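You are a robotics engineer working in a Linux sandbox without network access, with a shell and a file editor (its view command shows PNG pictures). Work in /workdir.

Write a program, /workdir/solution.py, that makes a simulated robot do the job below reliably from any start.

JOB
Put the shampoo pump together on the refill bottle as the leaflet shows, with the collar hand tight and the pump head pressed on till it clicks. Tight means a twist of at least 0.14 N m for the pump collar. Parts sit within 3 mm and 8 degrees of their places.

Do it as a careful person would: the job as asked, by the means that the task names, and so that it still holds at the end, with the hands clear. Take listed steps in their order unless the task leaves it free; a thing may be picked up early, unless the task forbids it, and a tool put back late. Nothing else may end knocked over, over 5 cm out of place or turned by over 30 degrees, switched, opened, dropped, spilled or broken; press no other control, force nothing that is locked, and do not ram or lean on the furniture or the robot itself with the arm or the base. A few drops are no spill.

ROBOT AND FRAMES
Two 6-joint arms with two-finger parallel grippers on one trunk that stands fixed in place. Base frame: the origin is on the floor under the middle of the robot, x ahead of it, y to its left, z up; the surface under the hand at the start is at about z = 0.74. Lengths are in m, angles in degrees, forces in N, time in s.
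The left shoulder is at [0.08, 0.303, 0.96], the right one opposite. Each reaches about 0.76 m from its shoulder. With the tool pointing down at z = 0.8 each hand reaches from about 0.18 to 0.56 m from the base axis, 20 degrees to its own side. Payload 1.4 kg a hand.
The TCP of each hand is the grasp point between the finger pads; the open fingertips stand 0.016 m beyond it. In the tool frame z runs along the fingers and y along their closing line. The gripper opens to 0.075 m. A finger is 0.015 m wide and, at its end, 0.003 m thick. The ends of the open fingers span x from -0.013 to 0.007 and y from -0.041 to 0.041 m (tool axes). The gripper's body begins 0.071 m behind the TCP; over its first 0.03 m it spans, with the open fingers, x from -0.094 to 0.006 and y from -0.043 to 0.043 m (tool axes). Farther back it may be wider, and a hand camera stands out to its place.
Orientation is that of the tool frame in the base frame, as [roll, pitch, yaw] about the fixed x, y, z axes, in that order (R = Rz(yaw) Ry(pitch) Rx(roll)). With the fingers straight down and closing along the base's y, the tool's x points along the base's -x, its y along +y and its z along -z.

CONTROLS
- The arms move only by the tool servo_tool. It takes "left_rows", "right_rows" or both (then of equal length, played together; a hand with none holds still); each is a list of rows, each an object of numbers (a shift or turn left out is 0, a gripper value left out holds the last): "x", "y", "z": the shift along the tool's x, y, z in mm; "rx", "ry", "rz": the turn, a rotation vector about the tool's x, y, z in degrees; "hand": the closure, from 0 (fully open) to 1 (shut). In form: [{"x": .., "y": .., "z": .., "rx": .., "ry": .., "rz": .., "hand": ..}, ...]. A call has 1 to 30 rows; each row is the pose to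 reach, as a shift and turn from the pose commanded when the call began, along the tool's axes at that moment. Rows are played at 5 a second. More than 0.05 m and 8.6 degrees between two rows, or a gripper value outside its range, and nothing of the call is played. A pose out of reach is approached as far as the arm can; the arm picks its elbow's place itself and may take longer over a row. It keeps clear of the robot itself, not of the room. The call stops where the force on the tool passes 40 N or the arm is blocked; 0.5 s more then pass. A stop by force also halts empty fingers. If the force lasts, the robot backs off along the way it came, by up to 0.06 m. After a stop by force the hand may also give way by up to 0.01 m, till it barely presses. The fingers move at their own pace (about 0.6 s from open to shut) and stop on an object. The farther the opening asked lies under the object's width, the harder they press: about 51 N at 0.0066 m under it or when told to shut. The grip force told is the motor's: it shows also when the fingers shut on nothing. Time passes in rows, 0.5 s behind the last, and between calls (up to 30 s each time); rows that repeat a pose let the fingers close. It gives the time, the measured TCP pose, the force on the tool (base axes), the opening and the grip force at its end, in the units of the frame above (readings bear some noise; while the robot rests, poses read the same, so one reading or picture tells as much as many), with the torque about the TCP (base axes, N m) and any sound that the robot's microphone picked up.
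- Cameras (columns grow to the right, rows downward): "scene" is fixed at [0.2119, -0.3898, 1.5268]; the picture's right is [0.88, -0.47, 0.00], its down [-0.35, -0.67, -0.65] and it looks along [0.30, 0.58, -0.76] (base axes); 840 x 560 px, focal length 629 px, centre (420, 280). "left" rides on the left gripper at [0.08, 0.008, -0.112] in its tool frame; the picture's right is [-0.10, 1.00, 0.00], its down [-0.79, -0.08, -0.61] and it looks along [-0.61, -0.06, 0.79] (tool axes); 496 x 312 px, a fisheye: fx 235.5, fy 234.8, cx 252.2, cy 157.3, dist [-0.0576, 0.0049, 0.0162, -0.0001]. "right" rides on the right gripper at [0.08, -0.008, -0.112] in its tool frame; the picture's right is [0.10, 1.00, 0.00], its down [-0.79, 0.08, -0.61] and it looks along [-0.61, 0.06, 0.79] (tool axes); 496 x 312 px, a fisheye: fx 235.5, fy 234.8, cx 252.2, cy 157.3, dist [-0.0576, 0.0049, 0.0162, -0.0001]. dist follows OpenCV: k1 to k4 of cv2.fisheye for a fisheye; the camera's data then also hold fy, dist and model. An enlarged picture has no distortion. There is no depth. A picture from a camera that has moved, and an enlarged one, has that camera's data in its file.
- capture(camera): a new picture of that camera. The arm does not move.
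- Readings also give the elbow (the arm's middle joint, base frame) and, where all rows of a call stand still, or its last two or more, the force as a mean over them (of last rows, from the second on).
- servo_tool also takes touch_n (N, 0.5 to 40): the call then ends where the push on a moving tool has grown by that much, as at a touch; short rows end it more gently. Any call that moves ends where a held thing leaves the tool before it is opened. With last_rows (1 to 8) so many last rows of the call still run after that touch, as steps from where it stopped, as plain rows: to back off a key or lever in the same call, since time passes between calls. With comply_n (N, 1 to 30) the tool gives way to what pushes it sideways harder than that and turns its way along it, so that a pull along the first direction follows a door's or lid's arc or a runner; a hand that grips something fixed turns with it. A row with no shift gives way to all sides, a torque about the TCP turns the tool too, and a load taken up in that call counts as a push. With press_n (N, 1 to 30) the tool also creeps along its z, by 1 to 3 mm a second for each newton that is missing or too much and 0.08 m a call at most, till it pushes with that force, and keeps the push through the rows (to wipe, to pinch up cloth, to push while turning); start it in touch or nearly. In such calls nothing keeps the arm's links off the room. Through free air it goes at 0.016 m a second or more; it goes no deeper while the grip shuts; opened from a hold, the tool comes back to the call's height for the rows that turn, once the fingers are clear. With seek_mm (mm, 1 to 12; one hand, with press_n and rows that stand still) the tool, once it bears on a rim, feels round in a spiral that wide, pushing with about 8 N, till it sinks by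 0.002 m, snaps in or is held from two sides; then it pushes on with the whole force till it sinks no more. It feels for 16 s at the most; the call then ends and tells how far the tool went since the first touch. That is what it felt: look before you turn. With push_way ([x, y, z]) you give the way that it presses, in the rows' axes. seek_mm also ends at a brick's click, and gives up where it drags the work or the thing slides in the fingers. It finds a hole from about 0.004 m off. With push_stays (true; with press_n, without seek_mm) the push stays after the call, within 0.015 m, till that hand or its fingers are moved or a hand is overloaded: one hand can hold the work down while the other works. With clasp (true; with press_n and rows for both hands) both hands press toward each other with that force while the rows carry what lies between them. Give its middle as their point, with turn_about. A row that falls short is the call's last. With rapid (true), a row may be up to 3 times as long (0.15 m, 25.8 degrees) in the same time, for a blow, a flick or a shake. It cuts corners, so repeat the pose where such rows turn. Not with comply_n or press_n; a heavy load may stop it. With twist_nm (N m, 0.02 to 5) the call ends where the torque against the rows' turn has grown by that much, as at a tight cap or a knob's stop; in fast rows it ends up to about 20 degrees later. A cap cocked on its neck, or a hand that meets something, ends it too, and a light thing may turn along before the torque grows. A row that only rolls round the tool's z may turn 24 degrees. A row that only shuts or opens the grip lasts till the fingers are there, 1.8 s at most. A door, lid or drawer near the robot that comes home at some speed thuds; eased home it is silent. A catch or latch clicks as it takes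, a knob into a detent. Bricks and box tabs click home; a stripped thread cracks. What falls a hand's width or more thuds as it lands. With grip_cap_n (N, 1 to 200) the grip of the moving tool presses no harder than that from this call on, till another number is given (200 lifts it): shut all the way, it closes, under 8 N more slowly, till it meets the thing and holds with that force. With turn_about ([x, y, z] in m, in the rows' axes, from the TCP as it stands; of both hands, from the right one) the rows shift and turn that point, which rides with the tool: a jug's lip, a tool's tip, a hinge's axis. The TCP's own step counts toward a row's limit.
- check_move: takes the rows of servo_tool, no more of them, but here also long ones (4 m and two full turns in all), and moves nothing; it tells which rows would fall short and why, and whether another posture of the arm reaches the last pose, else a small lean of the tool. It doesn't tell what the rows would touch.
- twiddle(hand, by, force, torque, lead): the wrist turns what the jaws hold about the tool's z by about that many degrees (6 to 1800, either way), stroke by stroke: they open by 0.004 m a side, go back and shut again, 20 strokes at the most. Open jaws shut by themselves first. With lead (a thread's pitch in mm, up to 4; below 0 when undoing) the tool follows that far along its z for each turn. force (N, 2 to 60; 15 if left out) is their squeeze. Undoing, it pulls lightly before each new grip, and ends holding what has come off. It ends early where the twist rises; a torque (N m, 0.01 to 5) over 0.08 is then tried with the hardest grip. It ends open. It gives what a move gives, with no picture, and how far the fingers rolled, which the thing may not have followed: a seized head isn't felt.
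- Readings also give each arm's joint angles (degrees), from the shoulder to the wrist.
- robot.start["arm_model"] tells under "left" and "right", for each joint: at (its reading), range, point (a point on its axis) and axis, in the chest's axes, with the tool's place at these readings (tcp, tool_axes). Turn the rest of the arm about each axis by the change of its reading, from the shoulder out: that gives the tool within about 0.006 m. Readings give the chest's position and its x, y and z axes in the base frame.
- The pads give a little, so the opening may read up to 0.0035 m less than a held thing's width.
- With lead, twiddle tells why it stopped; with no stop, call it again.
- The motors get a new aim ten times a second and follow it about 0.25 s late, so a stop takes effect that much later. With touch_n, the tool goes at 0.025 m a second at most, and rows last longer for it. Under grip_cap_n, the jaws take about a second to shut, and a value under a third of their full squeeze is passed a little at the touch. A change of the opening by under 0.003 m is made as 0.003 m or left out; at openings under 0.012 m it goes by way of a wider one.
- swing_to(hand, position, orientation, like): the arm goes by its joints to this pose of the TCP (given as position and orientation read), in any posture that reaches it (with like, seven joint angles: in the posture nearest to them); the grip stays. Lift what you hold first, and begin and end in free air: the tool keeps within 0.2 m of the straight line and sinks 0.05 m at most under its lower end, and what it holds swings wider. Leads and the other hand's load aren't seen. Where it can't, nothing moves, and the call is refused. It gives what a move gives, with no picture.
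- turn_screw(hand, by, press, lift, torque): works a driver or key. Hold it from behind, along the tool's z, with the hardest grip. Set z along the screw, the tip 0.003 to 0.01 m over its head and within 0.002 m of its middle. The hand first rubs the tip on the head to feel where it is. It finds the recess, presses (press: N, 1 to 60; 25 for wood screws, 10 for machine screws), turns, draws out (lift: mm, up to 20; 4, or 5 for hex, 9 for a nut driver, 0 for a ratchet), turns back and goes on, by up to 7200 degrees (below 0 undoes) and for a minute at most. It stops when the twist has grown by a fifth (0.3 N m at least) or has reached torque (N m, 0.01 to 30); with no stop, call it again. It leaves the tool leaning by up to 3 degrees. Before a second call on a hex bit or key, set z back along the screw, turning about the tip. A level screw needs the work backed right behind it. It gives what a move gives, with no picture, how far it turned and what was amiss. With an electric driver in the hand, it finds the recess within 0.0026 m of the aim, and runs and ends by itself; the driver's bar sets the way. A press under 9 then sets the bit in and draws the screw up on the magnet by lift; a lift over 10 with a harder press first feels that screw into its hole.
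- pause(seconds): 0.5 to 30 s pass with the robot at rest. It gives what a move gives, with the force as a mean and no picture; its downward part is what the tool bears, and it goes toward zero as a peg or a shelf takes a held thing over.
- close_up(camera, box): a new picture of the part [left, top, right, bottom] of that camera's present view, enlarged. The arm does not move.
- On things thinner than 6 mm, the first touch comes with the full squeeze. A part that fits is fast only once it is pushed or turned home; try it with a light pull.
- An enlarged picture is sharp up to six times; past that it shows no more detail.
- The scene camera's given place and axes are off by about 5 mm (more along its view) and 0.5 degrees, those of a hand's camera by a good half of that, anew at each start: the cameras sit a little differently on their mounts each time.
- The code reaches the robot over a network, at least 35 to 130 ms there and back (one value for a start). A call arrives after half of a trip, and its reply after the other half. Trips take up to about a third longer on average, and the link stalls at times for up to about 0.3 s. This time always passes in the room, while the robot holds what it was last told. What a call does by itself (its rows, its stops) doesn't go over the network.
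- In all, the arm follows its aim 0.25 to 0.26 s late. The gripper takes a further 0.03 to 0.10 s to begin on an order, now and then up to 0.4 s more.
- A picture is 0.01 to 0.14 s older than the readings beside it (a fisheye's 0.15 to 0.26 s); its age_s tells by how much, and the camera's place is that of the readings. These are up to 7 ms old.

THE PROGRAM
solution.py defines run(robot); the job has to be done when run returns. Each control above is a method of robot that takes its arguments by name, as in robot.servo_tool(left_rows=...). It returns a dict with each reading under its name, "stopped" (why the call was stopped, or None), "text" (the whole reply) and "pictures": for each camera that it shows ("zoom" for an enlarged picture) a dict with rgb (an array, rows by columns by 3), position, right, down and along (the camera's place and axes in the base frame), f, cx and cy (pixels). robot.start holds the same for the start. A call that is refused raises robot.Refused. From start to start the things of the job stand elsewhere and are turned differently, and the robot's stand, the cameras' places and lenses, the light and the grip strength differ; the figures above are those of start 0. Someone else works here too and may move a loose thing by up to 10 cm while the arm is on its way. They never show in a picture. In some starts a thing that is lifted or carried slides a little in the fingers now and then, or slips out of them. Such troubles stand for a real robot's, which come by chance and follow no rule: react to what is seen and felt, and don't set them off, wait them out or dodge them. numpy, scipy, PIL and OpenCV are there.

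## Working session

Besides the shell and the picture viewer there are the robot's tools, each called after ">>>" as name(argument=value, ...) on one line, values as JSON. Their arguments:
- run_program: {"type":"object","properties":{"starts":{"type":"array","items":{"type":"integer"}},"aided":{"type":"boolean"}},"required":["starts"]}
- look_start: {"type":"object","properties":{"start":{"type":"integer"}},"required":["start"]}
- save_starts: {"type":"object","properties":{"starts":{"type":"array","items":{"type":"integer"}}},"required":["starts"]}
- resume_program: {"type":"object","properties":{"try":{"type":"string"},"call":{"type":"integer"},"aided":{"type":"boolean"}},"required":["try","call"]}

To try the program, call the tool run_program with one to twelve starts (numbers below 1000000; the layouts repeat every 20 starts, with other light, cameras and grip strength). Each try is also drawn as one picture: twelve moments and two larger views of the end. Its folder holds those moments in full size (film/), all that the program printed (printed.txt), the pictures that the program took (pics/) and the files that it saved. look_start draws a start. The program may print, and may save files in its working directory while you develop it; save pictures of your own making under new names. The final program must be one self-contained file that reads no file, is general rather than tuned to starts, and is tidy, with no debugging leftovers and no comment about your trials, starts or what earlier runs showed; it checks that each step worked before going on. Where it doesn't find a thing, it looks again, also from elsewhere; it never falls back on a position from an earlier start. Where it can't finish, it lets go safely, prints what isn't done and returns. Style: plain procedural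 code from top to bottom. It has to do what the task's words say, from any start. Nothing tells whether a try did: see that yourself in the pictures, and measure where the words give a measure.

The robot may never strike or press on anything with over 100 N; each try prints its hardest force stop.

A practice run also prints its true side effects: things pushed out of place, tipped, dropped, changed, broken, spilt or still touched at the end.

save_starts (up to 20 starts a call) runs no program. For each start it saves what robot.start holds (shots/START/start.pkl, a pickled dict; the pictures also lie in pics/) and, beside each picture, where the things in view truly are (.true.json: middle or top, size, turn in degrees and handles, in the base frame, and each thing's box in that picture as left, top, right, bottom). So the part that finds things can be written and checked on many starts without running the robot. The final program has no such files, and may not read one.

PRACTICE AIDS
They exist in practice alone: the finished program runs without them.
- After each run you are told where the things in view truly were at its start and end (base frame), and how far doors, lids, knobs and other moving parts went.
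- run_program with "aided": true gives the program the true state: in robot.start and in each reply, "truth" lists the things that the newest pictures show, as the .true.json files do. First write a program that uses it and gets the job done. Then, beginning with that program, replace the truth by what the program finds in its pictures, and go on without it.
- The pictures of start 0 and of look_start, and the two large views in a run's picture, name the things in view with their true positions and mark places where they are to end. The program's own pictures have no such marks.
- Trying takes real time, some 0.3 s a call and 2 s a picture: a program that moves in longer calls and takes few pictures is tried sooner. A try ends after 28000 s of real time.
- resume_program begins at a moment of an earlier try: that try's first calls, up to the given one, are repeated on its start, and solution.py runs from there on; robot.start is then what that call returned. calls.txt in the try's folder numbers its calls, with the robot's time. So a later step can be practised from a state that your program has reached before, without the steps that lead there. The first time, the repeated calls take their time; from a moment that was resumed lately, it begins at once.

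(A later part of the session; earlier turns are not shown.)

```bash
cd /workdir && ls && wc -l src/* dev/hook.py && cat src/a_base.py src/c_shape.py src/d_models.py
```

```text
build.py
data
dev
pics
runs
shots
solution.py
src
src_old1
start0
survey.py
   174 src/a_base.py
   131 src/c_shape.py
    65 src/d_models.py
   158 src/e_fit.py
   195 src/f_robot.py
   121 src/h_calib.py
   247 src/i_find.py
   331 src/j_plan.py
    56 src/k_survey.py
   203 src/l_look.py
   245 src/m_hands.py
   154 src/n_job.py
    99 dev/hook.py
  2179 total
"""Assemble the shampoo pump on its refill bottle. Lengths are in mm, angles in degrees."""
import collections
import functools
import itertools

import cv2
import numpy as np
from scipy.ndimage import map_coordinates
from scipy.sparse import coo_matrix
from scipy.sparse.csgraph import connected_components
from scipy.spatial import ConvexHull
from scipy.spatial.transform import Rotation

RAD = np.pi / 180
UP = np.array([0.0, 0.0, 1.0])
TABLE = 740.0


# ---------------------------------------------------------------- poses

def rot(vector):
    return Rotation.from_rotvec(np.asarray(vector, float) * RAD).as_matrix()


def rotvec(R):
    return Rotation.from_matrix(R[..., :3, :3]).as_rotvec() / RAD


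def pose(R=np.eye(3), p=(0, 0, 0)):
    T = np.eye(4)
    T[:3, :3], T[:3, 3] = R[:3, :3], p
    return T


def shift(x=0.0, y=0.0, z=0.0):
    return pose(p=(x, y, z))


def turn(axis, angle):
    i, j = (axis + 1) % 3, (axis + 2) % 3
    T = np.eye(4)
    T[i, i] = T[j, j] = np.cos(angle * RAD)
    T[j, i] = np.sin(angle * RAD)
    T[i, j] = -T[j, i]
    return T


def rx(angle):
    return turn(0, angle)


def ry(angle):
    return turn(1, angle)


def rz(angle):
    return turn(2, angle)


def inv(T):
    return pose(T[:3, :3].T, -T[:3, :3].T @ T[:3, 3])


def at(T, points):
    return np.asarray(points, float) @ T[:3, :3].T + T[:3, 3]


def norm(v):
    return np.sqrt(np.einsum("...i,...i", v, v))


def unit(v):
    v = np.asarray(v, float)
    return v / np.maximum(norm(v), 1e-9)[..., None]


def angle_between(a, b):
    return np.degrees(np.arccos(np.clip(unit(a) @ unit(b), -1, 1)))


def tipping(a, b):
    """The shortest rotation that takes direction a to direction b."""
    return rot(unit(np.cross(a, b) + [1e-9, 0, 0]) * angle_between(a, b))


def moved(T, frame, step):
    """T after a shift and a turn that are given in the axes of frame, about its origin."""
    return frame @ pose(rot(step[3:]), step[:3]) @ inv(frame) @ T


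def nudged(T, step):
    """T after a shift and a turn about its own origin, in base axes."""
    return moved(T, shift(*T[:3, 3]), step)


def gap(A, B):
    """The step that nudges A onto B."""
    return np.r_[B[:3, 3] - A[:3, 3], rotvec(B[:3, :3] @ A[:3, :3].T)]


def heading(v):
    return np.degrees(np.arctan2(v[1], v[0]))


def wrap(angle):
    return (angle + 180) % 360 - 180


# ---------------------------------------------------------------- arms

SIDE = {"left": 1, "right": -1}
OTHER = {"left": "right", "right": "left"}
LOW = np.array([-148.0, -88, 2, -88, 2, -118])
HIGH = np.array([173.0, 118, 175, 88, 178, 118])
SHOULDER, UPPER_ARM, FOREARM, ELBOW_BEND, WRIST = 20.0, 264.0, 252.3, 13.76, 74.0
HAND = np.array([44.0, 0, 166.3])
FLEX = np.array([0, 0.04, 0.15, 0.25, 0.55, 0])  # degrees of give per N m of weight


def chain(hand, q):
    """The tool pose at the joint angles q, with a point on each joint and its axis."""
    s = SIDE[hand]
    j1 = shift(60, 300 * s, 960) @ rz(-s * q[0])
    j2 = j1 @ shift(SHOULDER) @ ry(q[1])
    j3 = j2 @ shift(z=UPPER_ARM) @ ry(q[2] - ELBOW_BEND)
    j4 = j3 @ shift(z=FOREARM) @ ry(q[3] + ELBOW_BEND)
    j5 = j4 @ shift(z=WRIST) @ rx(-s * (q[4] - 90))
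    j6 = j5 @ rz(-s * q[5])
    points = np.array([j[:3, 3] for j in (j1, j2, j3, j4, j5, j6)])
    axes = np.array([-s * UP, j2[:3, 1], j2[:3, 1], j2[:3, 1], -s * j5[:3, 0], -s * j6[:3, 2]])
    return j6 @ shift(*HAND), points, axes


def forward(hand, q):
    return chain(hand, q)[0]


def inverse(hand, T):
    """Joint angles for the tool pose T, or None where it is out of reach."""
    s = SIDE[hand]
    w = at(T, -HAND) - [60, 300 * s, 960]
    swing = heading(w)
    z = rz(-swing)[:3, :3] @ T[:3, 2]
    pitch = np.degrees(np.arctan2(z[0], z[2])) % 360
    lean = np.degrees(np.arcsin(np.clip(z[1], -1, 1)))
    out = np.hypot(w[0], w[1]) - SHOULDER - WRIST * np.sin(pitch * RAD)
    up = w[2] - WRIST * np.cos(pitch * RAD)
    c = (out ** 2 + up ** 2 - UPPER_ARM ** 2 - FOREARM ** 2) / (2 * UPPER_ARM * FOREARM)
    if abs(c) > 1:
        return None
    elbow = np.arccos(c)
    q2 = np.degrees(np.arctan2(out, up) - np.arctan2(FOREARM * np.sin(elbow), UPPER_ARM + FOREARM * c))
    q3 = np.degrees(elbow) + ELBOW_BEND
    roll = heading((rz(swing) @ ry(pitch) @ rx(-lean))[:3, :3].T @ T[:3, 0])
    return np.array([-s * swing, q2, q3, pitch - q2 - q3, 90 + s * lean, -s * roll])


def sag(hand, q):
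    """How far the arm's own weight bends each joint past its motor."""
    T, points, axes = chain(hand, q)
    centres = np.vstack([(points[1:4] + points[2:5]) / 2, at(T, [[-44, 0, -140], [-40, 0, -90]])])
    weights = np.array([11.8, 9.8, 4.4, 3.9, 3.9]) * np.triu(np.ones((6, 5)), -1)
    lever = (weights @ centres - weights.sum(1)[:, None] * points) / 1000
    return FLEX * (lever[:, 0] * axes[:, 1] - lever[:, 1] * axes[:, 0])


def read_pose(reply, hand):
    R = Rotation.from_euler("xyz", reply[hand + "_orientation"], degrees=True).as_matrix()
    return pose(R, np.array(reply[hand + "_position"]) * 1000)


def read_joints(reply, hand):
    return np.delete(np.array(reply[hand + "_joint angles"], float), 2)



# ---------------------------------------------------------------- shapes

CELL = 0.25


def box(low, high):
    return np.array(list(itertools.product(*zip(low, high))), float)


def disc(radius, z, x=0.0, y=0.0, count=16):
    a = np.linspace(0, 2 * np.pi, count, endpoint=False)
    return np.c_[x + radius * np.cos(a), y + radius * np.sin(a), np.full(count, z)]


def stud(radius, low, high, x, y):
    return np.vstack([disc(radius, z, x, y, 10) for z in (low, high)])


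def skin(corners, spacing):
    """Points spread over the faces of a convex block."""
    points = []
    for a, b, c in corners[ConvexHull(corners).simplices]:
        n = int(max(norm(b - a), norm(c - a), norm(c - b)) / spacing) + 1
        points += [a + (i * (b - a) + j * (c - a)) / n for i in range(n + 1) for j in range(n + 1 - i)]
    points = np.array(points)
    return np.vstack([corners, points[np.unique((points // spacing), axis=0, return_index=True)[1]]])


def solid(colour, profile=(), blocks=(), spacing=1.5, wiry=False):
    """A body made of a closed (radius, height) profile turned about z and of convex blocks.

    Its edges are listed as rows of point, tangent and the normals of the two faces that meet there.
    """
    ring = np.array(profile, float).reshape(-1, 2)
    body = {"profile": ring, "normals": unit(np.roll(ring, -1, 0) - ring)[:, ::-1] * [1, -1],
            "planes": [], "spacing": spacing, "colour": colour, "wiry": wiry}
    body["pieces"] = [np.vstack([disc(*a), disc(*b)]) for a, b in zip(ring, ring[1:]) if a[1] != b[1]] + list(blocks)
    edges = []
    for (r, z), before, after in zip(ring, np.roll(body["normals"], 1, 0), body["normals"]):
        a = np.linspace(0, 2 * np.pi, int(2 * np.pi * r / spacing), endpoint=False)
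        out = np.c_[np.cos(a), np.sin(a), 0 * a]
        edges.append(np.stack([out * r + UP * z, np.cross(UP, out), out * before[0] + UP * before[1],
                               out * after[0] + UP * after[1]], 1))
    if len(ring):
        body["field"] = profile_field(ring)
    for corners in blocks:
        hull = ConvexHull(corners)
        normals = hull.equations[:, :3]
        body["planes"].append(np.unique(hull.equations.round(4), axis=0))
        for face, k in np.ndindex(hull.neighbors.shape):
            other = hull.neighbors[face, k]
            if face < other and normals[face] @ normals[other] < 0.9999:
                a, b = hull.points[np.delete(hull.simplices[face], k)]
                edges.append([[p, unit(b - a), normals[face], normals[other]] for p in dots(a, b, spacing)])
    edges = np.concatenate(edges)
    body["edges"] = edges[distance(body, edges[:, 0] + 0.4 * (edges[:, 2] + edges[:, 3])) > 0.1]
    body["middle"] = (edges[:, 0].min(0) + edges[:, 0].max(0)) / 2
    body["half"] = abs(np.vstack(body["pieces"]) - body["middle"]).max(0)
    body["radius"] = norm(edges[:, 0] - body["middle"]).max()
    return body


def dots(a, b, spacing):
    count = max(int(norm(b - a) / spacing + 0.5), 1)
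    return a + (np.arange(count)[:, None] + 0.5) / count * (b - a)


def profile_field(ring):
    """Signed distances to a profile on a grid that reaches 5 mm beyond it."""
    r, z = np.meshgrid(np.arange(0, ring[:, 0].max() + 5, CELL), np.arange(-5, ring[:, 1].max() + 5, CELL))
    grid = np.stack([r, z], -1)
    nearest, inside = np.full(r.shape, np.inf), np.zeros(r.shape, bool)
    for a, b in zip(ring, np.roll(ring, -1, 0)):
        if a[0] or b[0]:
            t = np.clip((grid - a) @ (b - a) / ((b - a) @ (b - a)), 0, 1)
            nearest = np.minimum(nearest, norm(grid - a - t[..., None] * (b - a)))
        if a[1] != b[1]:
            inside ^= ((a[1] > z) != (b[1] > z)) & (r < a[0] + (z - a[1]) * (b[0] - a[0]) / (b[1] - a[1]))
    return np.where(inside, -nearest, nearest)


def distance(body, points):
    """Signed distance from points in the body's frame to the body."""
    d = np.full(points.shape[:-1], np.inf)
    if "field" in body:
        r, z = np.hypot(points[..., 0], points[..., 1]) / CELL, (points[..., 2] + 5) / CELL
        rows, columns = body["field"].shape
        i, j = np.minimum(np.maximum(z, 0), rows - 1), np.minimum(r, columns - 1)
        d = body["field"][(i + 0.5).astype(int), (j + 0.5).astype(int)] + 0.9 * CELL * np.hypot(z - i, r - j)
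    for planes in body["planes"]:
        d = np.minimum(d, (points @ planes[:, :3].T + planes[:, 3]).max(-1))
    return d


def outline(body, eye):
    """The edges that face an eye in the body's frame: points, tangents, outward ways, and which are contours."""
    point, tangent, first, second = body["edges"].transpose(1, 0, 2)
    sight = unit(eye - point)
    a, b = (sight * first).sum(1), (sight * second).sum(1)
    contour = (a > 0) != (b > 0)
    keep = contour | ((np.minimum(a, b) > 0.2) & ((first * second).sum(1) < 0.8))
    rows = [(point[keep], tangent[keep], (first + second)[keep], contour[keep])]
    ring, away = body["profile"], np.hypot(eye[0], eye[1])
    for start, end, (out, up) in zip(ring, np.roll(ring, -1, 0), body["normals"]):
        c = (out * start[0] + up * (start[1] - eye[2])) / (out * away + 1e-9)
        if out > 0.05 and abs(c) < 1:
            along = dots(start, end, body["spacing"])
            for a in heading(eye) * RAD + np.arccos(c) * np.array([-1, 1]):
                frame, ones = np.array([[np.cos(a), np.sin(a), 0], UP]), np.ones((len(along), 1))
                rows.append((along @ frame, ones * ([-up, out] @ frame), ones * ([out, up] @ frame), ones[:, 0] > 0))
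    return [np.concatenate(column) for column in zip(*rows)]


def hidden(points, eye, body, T, margin):
    """Which points have the body at T, grown by margin, between them and the eye."""
    points, eye = at(inv(T), points), at(inv(T), eye)
    way, length = unit(eye - points), norm(eye - points)
    nearest = ((body["middle"] - points) * way).sum(1)
    half = (body["radius"] + max(margin, 0)) ** 2 - norm(body["middle"] - points) ** 2 + nearest ** 2
    half = np.sqrt(np.maximum(half, 0))
    t, end = np.maximum(nearest - half, 0.7), np.minimum(nearest + half, length)
    blocked = np.zeros(len(points), bool)
    live = np.flatnonzero(t < end)
    while len(live):
        d = distance(body, points[live] + t[live, None] * way[live]) - margin
        blocked[live[d < 0]] = True
        t[live] += np.maximum(d, 1.2)
        live = live[(d >= 0) & (t[live] < end[live])]
    return blocked


# ---------------------------------------------------------------- the things and the grippers

def sphere(radius, height):
    return [(radius * np.sin(a * RAD) * (a < 180), height - radius * np.cos(a * RAD)) for a in range(0, 181, 20)]


# Each body stands on z = 0 the way up that it is built in. The nozzle, and the bottle's label turned by 90, face x.
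VALVE_BOARD = [box((-85, -75, 0), (85, 75, 8)), box((-15.5, 25, 7), (15.5, 56, 80))]
PLUNGER_BOARD = [box((-80, -75, 0), (80, 75, 8))]
BODIES = {
    "bottle": solid("amber", [(0, 0), (26.5, 0), (28.6, 2.5), (28.6, 84), (27.6, 89.4), (22.4, 98), (18.5, 104.3),
                              (18.5, 122), (16.3, 122), (16.3, 3), (0, 3)], spacing=2.5),
    "seal": solid("red", [(12.7, 0), (14.2, 0), (15.6, 1.4), (15.6, 6), (18.5, 6), (18.5, 11), (13.7, 11),
                          (12.7, 10)]),
    "barrel": solid("white", [(0, 0), (2.4, 0), (3.5, 1), (3.5, 69), (9, 69), (12.25, 74), (12.25, 119), (18.3, 119),
                              (18.3, 123), (13, 123), (13, 131), (11, 131), (9.9, 129.8), (9.9, 75), (0, 75)]),
    "ball": solid("black", sphere(6.5, 6.5)),
    "spring": solid("white", [(0, 0), (8.9, 0), (8.9, 29.8), (0, 29.8)], wiry=True),
    "piston": solid("blue", [(0, 0), (7.8, 0), (9, 1.2), (9, 11), (8, 11.7), (5.9, 11.7), (5.9, 48.5), (4.5, 50),
                             (0, 50)]),
    "collar": solid("black", [(20, 0), (22.9, 0), (22.9, 30.5), (22, 33.3), (21, 35.5), (6.6, 35.5), (6.6, 32.3),
                              (20, 32.3)]),
    "head": solid("black", [(6.2, 0), (10.4, 0), (10.4, 12.4), (14, 12.4), (14, 21.8), (12, 24), (0, 24), (0, 12),
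                            (6.2, 12)], [box((12, -4, 14), (46, 4, 21)), box((39.5, -2.2, 8), (44, 2.2, 15))]),
    "valve board": solid("pine", blocks=VALVE_BOARD + [stud(6, 7, 16, 56, 32), stud(11.5, 7, 12, -51, -39)], spacing=8),
    "plunger board": solid("pine", blocks=PLUNGER_BOARD + [stud(6, 7, 16, -22, -42), stud(15, 7, 16, -43, 40)],
                           spacing=8),
}
for thing in BODIES.values():
    thing["skin"] = skin(np.vstack(thing["pieces"]), 7)
# What a camera makes out of a lying thing. Of the mirror-bright ball, that is the patch where it reflects the room.
LOOKS = {**BODIES, "ball": solid("grey", sphere(4.6, 8.9), spacing=1),
         "valve board": solid("pine", blocks=VALVE_BOARD, spacing=5),
         "plunger board": solid("pine", blocks=PLUNGER_BOARD, spacing=5)}
POST = solid("pine", blocks=VALVE_BOARD[1:], spacing=8)
PARTS = ["seal", "barrel", "ball", "spring", "piston", "collar", "head"]
BOARDS = ["valve board", "plunger board"]
LABEL = 71.0  # how far the label reaches round the bottle to either side of its middle
DECK = solid("black", blocks=[box((-80, -415, TABLE), (162, 415, 893))], spacing=100)  # what the arms stand on

OPEN = 75.0
# A finger's cross-sections in the tool frame: z, x from and to, thickness.
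SECTIONS = [(15.5, -4.2, 4.4, 0.8), (14, -5.4, 6.1, 2.5), (-0.5, -18.3, 6.1, 5.1), (-12.5, -31, 6, 7.4),
            (-32.5, -51, 9.5, 13), (-48, -80, 13, 22), (-53, -94, 15, 27), (-64, -94, 15, 27)]


def finger_blocks(side):
    cuts = [[(x, side * y, z) for x in (low, high) for y in (0, thick)] for z, low, high, thick in SECTIONS]
    return [np.array(sum(cuts[a:b], []), float) for a, b in ((0, 3), (2, 4), (3, 5), (4, 6), (5, 8))]


CUBE = np.array([15.5, 23, 15.5])
PALM_BLOCKS = [box((-94, -45, -88), (8, 45, -62)), stud(31, -170, -86, -44, 0), box((-96, -25, -122), (-70, 25, -86))]
CAMERA_BLOCKS = [box((-20, -14, -130), (78, 14, -114)), at(shift(87, 0, -121.5) @ ry(-37.5), box(-CUBE, CUBE))]
PALM = solid("black", blocks=PALM_BLOCKS, spacing=20)
CAMERA = solid("black", blocks=CAMERA_BLOCKS, spacing=20)
FINGERS = {side: solid("black", blocks=finger_blocks(side), spacing=6) for side in (-1, 1)}
FINGERTIPS = {side: solid("black", blocks=finger_blocks(side)[:2], spacing=0.6) for side in (-1, 1)}
for fingertip in FINGERTIPS.values():
    fingertip["edges"] = fingertip["edges"][fingertip["edges"][:, 0, 2] > -5]
PALM_SKIN = np.vstack([skin(block, 14) for block in PALM_BLOCKS + CAMERA_BLOCKS])
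FINGER_SKIN = np.vstack([skin(block, spacing) for block, spacing in zip(finger_blocks(1), (3, 5, 7, 10, 12))])
TIPS = shift(z=12)
```

```bash
cd /workdir && cat src/e_fit.py src/f_robot.py
```

```text
# ---------------------------------------------------------------- fitting models to pictures

SEEN, WELL_SEEN = 0.4, 0.58  # shares of a thing's edges that the pictures bear out


def ramp(x, low, high):
    return np.minimum(np.maximum((x - low) / (high - low), 0), 1)


def tones(rgb):
    """Redness, blueness and brightness, as logarithms. Where red is burnt out, it is judged by the blue."""
    logs = np.log(np.asarray(rgb, np.float32) + 4)
    red, blue = logs[..., 0] - logs[..., 1], logs[..., 2] - logs[..., 1]
    return np.stack([np.where(rgb[..., 0] > 248, np.maximum(red, -0.72 * blue), red), blue, logs[..., 1]], -1)


def table_tones(rgb, usual):
    """The table's tones in one picture: the camera's usual ones, at the brightness of this exposure."""
    sample = tones(rgb[::8, ::8]).reshape(-1, 3)
    light = sample[(norm(sample[:, :2] - usual[:2]) < 0.09) & (abs(sample[:, 2] - usual[2]) < 0.6), 2]
    return np.array([*usual[:2], np.median(np.r_[light, np.full(150, usual[2])])], np.float32)


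def likeness(colour, rgb, table):
    """How well pixels match a named colour, from 0 to 1, judged against the table's tones."""
    red, blue, light = np.moveaxis(tones(rgb) - table, -1, 0)
    cool = blue - red
    if colour == "red":
        return ramp(np.minimum(red, red + blue + 0.1), 0.15, 0.35)
    if colour == "blue":
        return ramp(cool, 0.6, 0.85)
    if colour == "amber":
        return ramp(cool, -0.18, -0.38) * ramp(red + blue, 0.3, 0.15)
    if colour == "pine":
        return (0.4 + 0.6 * ramp(red + 0.65 * blue, -0.015, -0.05)) * ramp(cool, 0.33, 0.23)
    grey = ramp(cool, 0.18, 0.33) * ramp(cool, 0.85, 0.65)
    if colour == "white":
        return grey * ramp(light, -0.7, -0.35)
    if colour == "black":
        dark = ramp(light, -0.65, -1.0) * ramp(abs(cool - 0.25), 0.65, 0.45)
        return np.maximum(dark, grey * ramp(light, 0.25, -0.05))
    return grey


def project(view, points):
    p = at(inv(view["T"]), points)
    return p[..., :2] / np.maximum(p[..., 2:], 1) * view["f"] + [view["cx"] - 0.5, view["cy"] - 0.5]


def visible_edges(view, body, T, others):
    """A body's edge points that the view shows, with tangents, outward ways and which lie on the silhouette."""
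    eye = view["T"][:3, 3]
    points, tangents, outward, contour = outline(body, at(inv(T), eye))
    points, tangents, outward = at(T, points), tangents @ T[:3, :3].T, unit(outward @ T[:3, :3].T)
    across = np.cross(tangents, unit(points - eye))
    pixels = project(view, points)
    keep = np.flatnonzero((norm(across) > 0.3) & ((pixels > 6) & (pixels < len(view["rgb"]) - 7)).all(1))
    across = unit(across) * np.sign((across * outward).sum(1))[:, None]
    keep = keep[~hidden(points[keep] + 0.3 * outward[keep], eye, body, T, -0.1)]
    for other, place, margin in others:
        keep = keep[~hidden(points[keep] + unit(eye - points[keep]) * margin, eye, other, place, margin)]
    beyond = points[keep] + 0.7 * across[keep]
    free = contour[keep] & ~hidden(beyond + (beyond - eye), eye, body, T, 0)
    return points[keep], tangents[keep], across[keep], free


def edge_offsets(view, body, points, tangents, across, free, reach):
    """How far across each edge point the picture's edge lies, how much it counts, and how plain it is."""
    pixels = project(view, points)
    step = project(view, points + across) - pixels
    along = project(view, points + tangents) - pixels
    s = np.linspace(-1, 1, 31) * max(1.3 * reach, 7 / np.median(norm(step)))
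    beside = np.linspace(-2.4, 2.4, 11) if body["wiry"] else np.array([-0.3, 0, 0.3]) * body["spacing"]
    grid = pixels[:, None] + s[:, None] * step[:, None] + beside[:, None, None, None] * along[:, None]
    rgb = cv2.remap(view["rgb"], grid.reshape(-1, len(s), 2).astype(np.float32), None, cv2.INTER_LINEAR,
                    borderMode=cv2.BORDER_REPLICATE).reshape(len(beside), len(points), len(s), 3)
    if body["wiry"]:
        like = likeness(body["colour"], rgb, view["table"]).max(0)
        rgb = 60 * like[..., None]
    else:
        rgb = rgb.mean(0)
        like = likeness(body["colour"], rgb, view["table"])
    slope = norm(rgb[:, 4:-2] + rgb[:, 5:-1] - rgb[:, 1:-5] - rgb[:, 2:-4]) / 2
    within, without = (like[:, :-6] + like[:, 1:-5]) / 2, (like[:, 5:-1] + like[:, 6:]) / 2
    gate = np.where(free[:, None], within * (1 - 0.75 * without) + 0.06, 0.4 * within * without + 0.02)
    clear = np.maximum(slope - np.quantile(slope, 0.25, axis=1)[:, None], 0)
    merit = (gate * clear ** 2 / (clear ** 2 + 100))[:, 1:-1]
    merit *= (slope[:, 1:-1] >= slope[:, :-2]) & (slope[:, 1:-1] >= slope[:, 2:])
    k = (merit * np.exp(-(s[4:-4] / s[-4]) ** 2) * clear[:, 1:-1] ** 0.3).argmax(1)
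    rows = np.arange(len(k))
    a, b, c = slope[rows, k], slope[rows, k + 1], slope[rows, k + 2]
    offset = s[k + 4] + np.clip((a - c) / np.minimum(a - 2 * b + c, -1e-6) / 2, -1, 1) * (s[1] - s[0])
    return offset, merit[rows, k], ramp(clear[rows, k + 1], 2.5, 7) * (0.5 + 0.5 * like[:, :15].max(1))


def leverage(frame, points, across):
    """How far each of the six motions of a frame carries the points across their edges."""
    way = across @ frame[:3, :3]
    return np.c_[way, np.cross(at(inv(frame), points), way) * RAD]


def fit(views, guesses, others=(), reaches=(5, 4, 3, 2, 1.4, 1, 1)):
    """Lay models onto their edges in several views at once.

    guesses maps a name to (body, pose, frame, doubt): doubt says how far the pose may be off along and about the
    axes of frame. Views taken from one stand of a camera share its error. Returns the poses; for each the
    share of its visible edges that the pictures bear out; and the cameras.
    """
    stands = {view["stand"]: view for view in views}
    keys = list(guesses) + list(stands)
    doubt = np.concatenate([guess[3] for guess in guesses.values()] + [view["doubt"] for view in stands.values()])
    slot = {key: slice(6 * i, 6 * i + 6) for i, key in enumerate(keys)}
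    x = np.zeros(len(doubt))
    for reach in reaches:
        poses = {name: moved(T, frame, x[slot[name]]) for name, (_, T, frame, _) in guesses.items()}
        rows, names = [], []
        for view, name in itertools.product(views, guesses):
            body, _, frame, _ = guesses[name]
            seen = dict(view, T=moved(view["T"], view["T"], x[slot[view["stand"]]]))
            rest = [(guesses[other][0], poses[other], 0) for other in guesses if other != name]
            points, tangents, across, free = visible_edges(seen, body, poses[name], [*view["hands"], *others, *rest])
            if len(points) < 4:
                continue
            offset, merit, plain = edge_offsets(seen, body, points, tangents, across, free, reach)
            J = np.zeros((len(points), len(x)))
            J[:, slot[name]] = leverage(frame, points, across)
            J[:, slot[view["stand"]]] = -leverage(view["T"], points, across)
            pixel = norm(points - seen["T"][:3, 3]) / view["f"]
            rows.append(np.c_[offset + J @ x, merit * (free | (reach < 2.5)), pixel, plain, J])
            names += [name] * len(points)
        if not rows:
            return poses, dict.fromkeys(guesses, 0), {stand: view["T"] for stand, view in stands.items()}
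        rows = np.concatenate(rows)
        (target, merit, pixel, plain), J = rows[:, :4].T, rows[:, 4:]
        for width in (1, 0.5, 0.3, 0.2):
            scale = np.hypot(width * reach, pixel)
            weight = merit / (1 + ((target - J @ x) / scale) ** 2) ** 2 / (0.1 + (0.2 * reach) ** 2 + pixel ** 2)
            x = np.linalg.solve(J.T @ (J * weight[:, None]) + np.diag(doubt ** -2.0), J.T @ (weight * target))
    agrees = plain * (abs(target - J @ x) < 0.3 + pixel)
    support = {name: agrees[np.array(names) == name].mean() if names.count(name) >= 12 else 0 for name in guesses}
    return ({name: moved(T, frame, x[slot[name]]) for name, (_, T, frame, _) in guesses.items()}, support,
            {stand: moved(view["T"], view["T"], x[slot[stand]]) for stand, view in stands.items()})


def fit_hard(views, guesses, others, name, tries=14):
    """Fit, and start anew from farther off for as long as the pictures do not bear out the named thing well."""
    body, T, frame, doubt = guesses[name]
    best = fit(views, guesses, others)
    needed = best[1][name] + 0.08
    for step in np.random.default_rng(0).normal(size=(tries, 6)) * 2 * doubt:
        if best[1][name] > WELL_SEEN:
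            break
        result = fit(views, guesses | {name: (body, moved(T, frame, step), frame, doubt)}, others)
        if result[1][name] > needed:
            best, needed = result, result[1][name]
    return best


# ---------------------------------------------------------------- driving the arms

PLAY = np.array([0.27, 0.66, 0.5, 0.45, 0.42, 0.4])  # how far friction lets each joint trail its command
DROOP = np.array([0, 0, 0.17, 0, 0, 0])
SHAKE = np.outer([1.6, -1.35, 1.1, -0.85, 0.6, -0.35, 0], PLAY * [1, 1, -1, 1, 1, 1])
STIFFNESS = np.array([80, 80, 80, 10, 10, 10]) * RAD  # N m per degree
JAWS = shift(y=1.2)  # the middle between the fingers, seen from the tool frame

arms = {}           # for each hand: its calibration, its last readings, its command and what it holds
places = {}         # the pose of each thing that is not in a hand
unsure = set()      # things that have to be looked for before they are taken
built = ["bottle"]  # the bottle and the parts that are on it
fixed = {}          # bodies that are only to be kept clear of
sounds = []         # what the microphone has picked up


def true_pose(hand, q):
    """Where the jaws really are when the motors read q."""
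    arm = arms[hand]
    return arm["base"] @ forward(hand, q + arm["offset"] + sag(hand, q)) @ JAWS


def tool(hand):
    return true_pose(hand, arms[hand]["q"])


def joints_for(hand, T, spare=2.0):
    """The motor angles that bring the jaws to T, or None where a joint would have less than spare left."""
    q = inverse(hand, inv(arms[hand]["base"]) @ T @ inv(JAWS))
    if q is None:
        return None
    q = q - arms[hand]["offset"]
    if (q < LOW + spare).any() or (q > HIGH - spare).any() or q[2] < ELBOW_BEND + 8 + spare:
        return None
    return q - sag(hand, q)


def note(reply):
    for hand, arm in arms.items():
        q = inverse(hand, read_pose(reply, hand))
        arm["q"] = read_joints(reply, hand) if q is None else q
        arm["opening"] = reply[hand + "_grip_width"] * 1000
    sounds.append(str(reply.get("heard", "")))
    return reply


def ease(robot, hand):
    """Set the hand's command to where the hand is, so that it is known again and presses on nothing."""
    arm = arms[hand]
    arm["command"] = q = arm["q"]
    T = forward(hand, q)
    angles = Rotation.from_matrix(T[:3, :3]).as_euler("xyz", degrees=True)
    try:
        note(robot.swing_to(hand=hand, position=(T[:3, 3] / 1000).tolist(), orientation=angles.tolist(),
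                            like=np.insert(q, 2, 0).tolist()))
    except robot.Refused:
        pass


def command(robot, paths, **options):
    """Send joint commands, one row each, for one or both hands. Returns the last reply."""
    count = max(len(path) for path in paths.values())
    for first in range(0, count, 30):
        rows = {}
        for hand, path in paths.items():
            start = inv(forward(hand, arms[hand]["command"]))
            part = [path[min(i, len(path) - 1)] for i in range(first, min(first + 30, count))]
            steps = [start @ forward(hand, q) for q in part]
            rows[hand + "_rows"] = [dict(zip(("x", "y", "z", "rx", "ry", "rz"), np.r_[T[:3, 3], rotvec(T)].tolist()))
                                    for T in steps]
            arms[hand]["command"] = part[-1]
        reply = note(robot.servo_tool(**rows, **options))
        if reply["stopped"]:
            for hand in paths:
                ease(robot, hand)
            break
    return reply


def follow(robot, paths, **options):
    """Take the joints through these angles, leading each by its play. Returns the last reply."""
    commands = {}
    for hand, path in paths.items():
        arm = arms[hand]
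        last, lead, commands[hand] = arm["q"], arm["command"] + DROOP - arm["q"], []
        for q in [*path, path[-1]]:
            lead = np.clip(lead + 8 * (q - last), -PLAY, PLAY)
            commands[hand].append(q - DROOP + lead)
            last = q
    return command(robot, commands, **options)


def paced(count):
    """Fractions of a way for count rows, starting and ending slowly."""
    t = np.arange(1, count + 1) / count
    return 0.45 * t + 0.55 * t * t * (3 - 2 * t)


def sweep(hand, start, end, speed=1.0):
    """Rows straight through joint space, none longer than a row may be."""
    poses = [forward(hand, start + (end - start) * t) for t in np.linspace(0, 1, 9)]
    steps = np.array([gap(a, b) for a, b in zip(poses, poses[1:])])
    count = 8 * max(norm(steps[:, :3]).max() / 30, norm(steps[:, 3:]).max() / 5.6) / speed
    return [start + (end - start) * t for t in paced(int(count) + 1)]


def glide(robot, hand, goal, pace=12.0, **options):
    """Move the jaws on a straight line, pace mm a row. Returns whether nothing stopped them."""
    start = tool(hand)
    step = gap(start, goal)
    count = int(max(norm(step[:3]) / pace, norm(step[3:]) / 3)) + 1
    path = [joints_for(hand, nudged(start, step * t), -1) for t in paced(count)]
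    path = list(itertools.takewhile(lambda q: q is not None, path))
    return bool(path) and not follow(robot, {hand: path}, **options)["stopped"] and len(path) == count


def settle(robot, hand, goal, point):
    """Shake the joints free of their friction till a point that rides with the jaws is near its place."""
    q, bias = joints_for(hand, goal, -1), 0
    for _ in range(4):
        if q is None or norm((at(tool(hand), point) - at(goal, point)) * [1, 1, 0.3]) < 0.7:
            return
        command(robot, {hand: list(q - DROOP + bias + SHAKE)})
        bias += 0.5 * (q - arms[hand]["q"])


def pressing(hand, T, force):
    """The joint angles to aim at for the fingertips at T to press straight down with a force."""
    q = joints_for(hand, T, -30)
    T, points, axes = chain(hand, q)
    return q - force * np.cross(axes, at(T, TIPS[:3, 3]) - points)[:, 2] / 1000 / STIFFNESS


def jaws(robot, hand, opening, force=0):
    """Open the jaws to a width, or shut them with a force."""
    options = {"grip_cap_n": force} if force else {}
    rows = [{"hand": float(np.clip(1 - opening / OPEN, 0, 1))}] * (4 if force else 1)
    arms[hand]["shut"] = bool(force)
    return note(robot.servo_tool(**{hand + "_rows": rows}, **options))


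# ---------------------------------------------------------------- taking pictures

def camera_pose(picture):
    u, _, v = np.linalg.svd(np.c_[picture["right"], picture["down"], picture["along"]])
    return pose(u @ v, np.array(picture["position"]) * 1000)


def bent(lens, angle):
    """How far from the middle of a fisheye picture, in focal lengths, a ray at this angle falls."""
    return angle * (1 + sum(k * angle ** (2 * i + 2) for i, k in enumerate(lens["dist"])))


def gripper(T, opening, margin=0.0):
    """The bodies of a gripper with their poses and margins."""
    fingers = [(FINGERS[side], T @ shift(y=side * opening / 2), margin / 3) for side in (-1, 1)]
    return fingers + [(PALM, T, margin)]


def locate_view(view):
    """Work out from a view's readings where its camera and the two grippers were."""
    hand, poses = view["hand"], {hand: true_pose(hand, q) for hand, (q, _) in view["readings"].items()}
    view["T"] = poses[hand] @ arms[hand]["mount"]
    other = OTHER[hand]
    view["hands"] = (gripper(poses[hand], view["readings"][hand][1], 1.5)
                     + gripper(poses[other], view["readings"][other][1], 5) + [(CAMERA, poses[other], 5)])
    return view


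def close_up(robot, hand, point, radius):
    """An enlarged picture from a hand's camera of what lies within radius of a point, or None if out of view."""
    arm = arms[hand]
    lens, p = arm["lens"], at(inv(tool(hand) @ arm["mount"]), point)
    height, width = lens["size"]
    middle = [lens["cx"], lens["cy"]] + lens["f"] * unit(p[:2]) * bent(lens, angle_between(p, UP) * RAD)
    if not (30 < middle[0] < width - 30 and 0 < middle[1] < height):
        return None
    half = np.clip(lens["f"] * np.arctan(radius / norm(p)), 41, 120)
    middle = np.clip(middle, half, [width - half, height - half])
    picture = robot.close_up(camera=hand, box=np.r_[middle - half, middle + half].round().astype(int).tolist())
    picture = picture["pictures"]["zoom"]
    return locate_view({"rgb": cv2.GaussianBlur(picture["rgb"], (0, 0), 0.8), "f": picture["f"], "cx": picture["cx"],
                        "cy": picture["cy"], "hand": hand, "table": table_tones(picture["rgb"], arm["table"]),
                        "stand": (hand, *arm["q"]), "doubt": np.array([1, 1, 1, 0.12, 0.12, 0.12]),
                        "readings": {h: (a["q"], a["opening"]) for h, a in arms.items()}})


def aimed(hand, eye, target, roll=0.0, lift=18.0):
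    """The pose of the jaws at which the camera sees the target from eye, clear of the fingers."""
    along = unit(np.asarray(target, float) - eye)
    right = unit(np.cross(UP, along + [1e-3, 0, 0]))
    right = unit(right - along * (right @ along))
    return pose(np.c_[right, np.cross(along, right), along], eye) @ rz(roll) @ rx(-lift) @ inv(arms[hand]["mount"])
```

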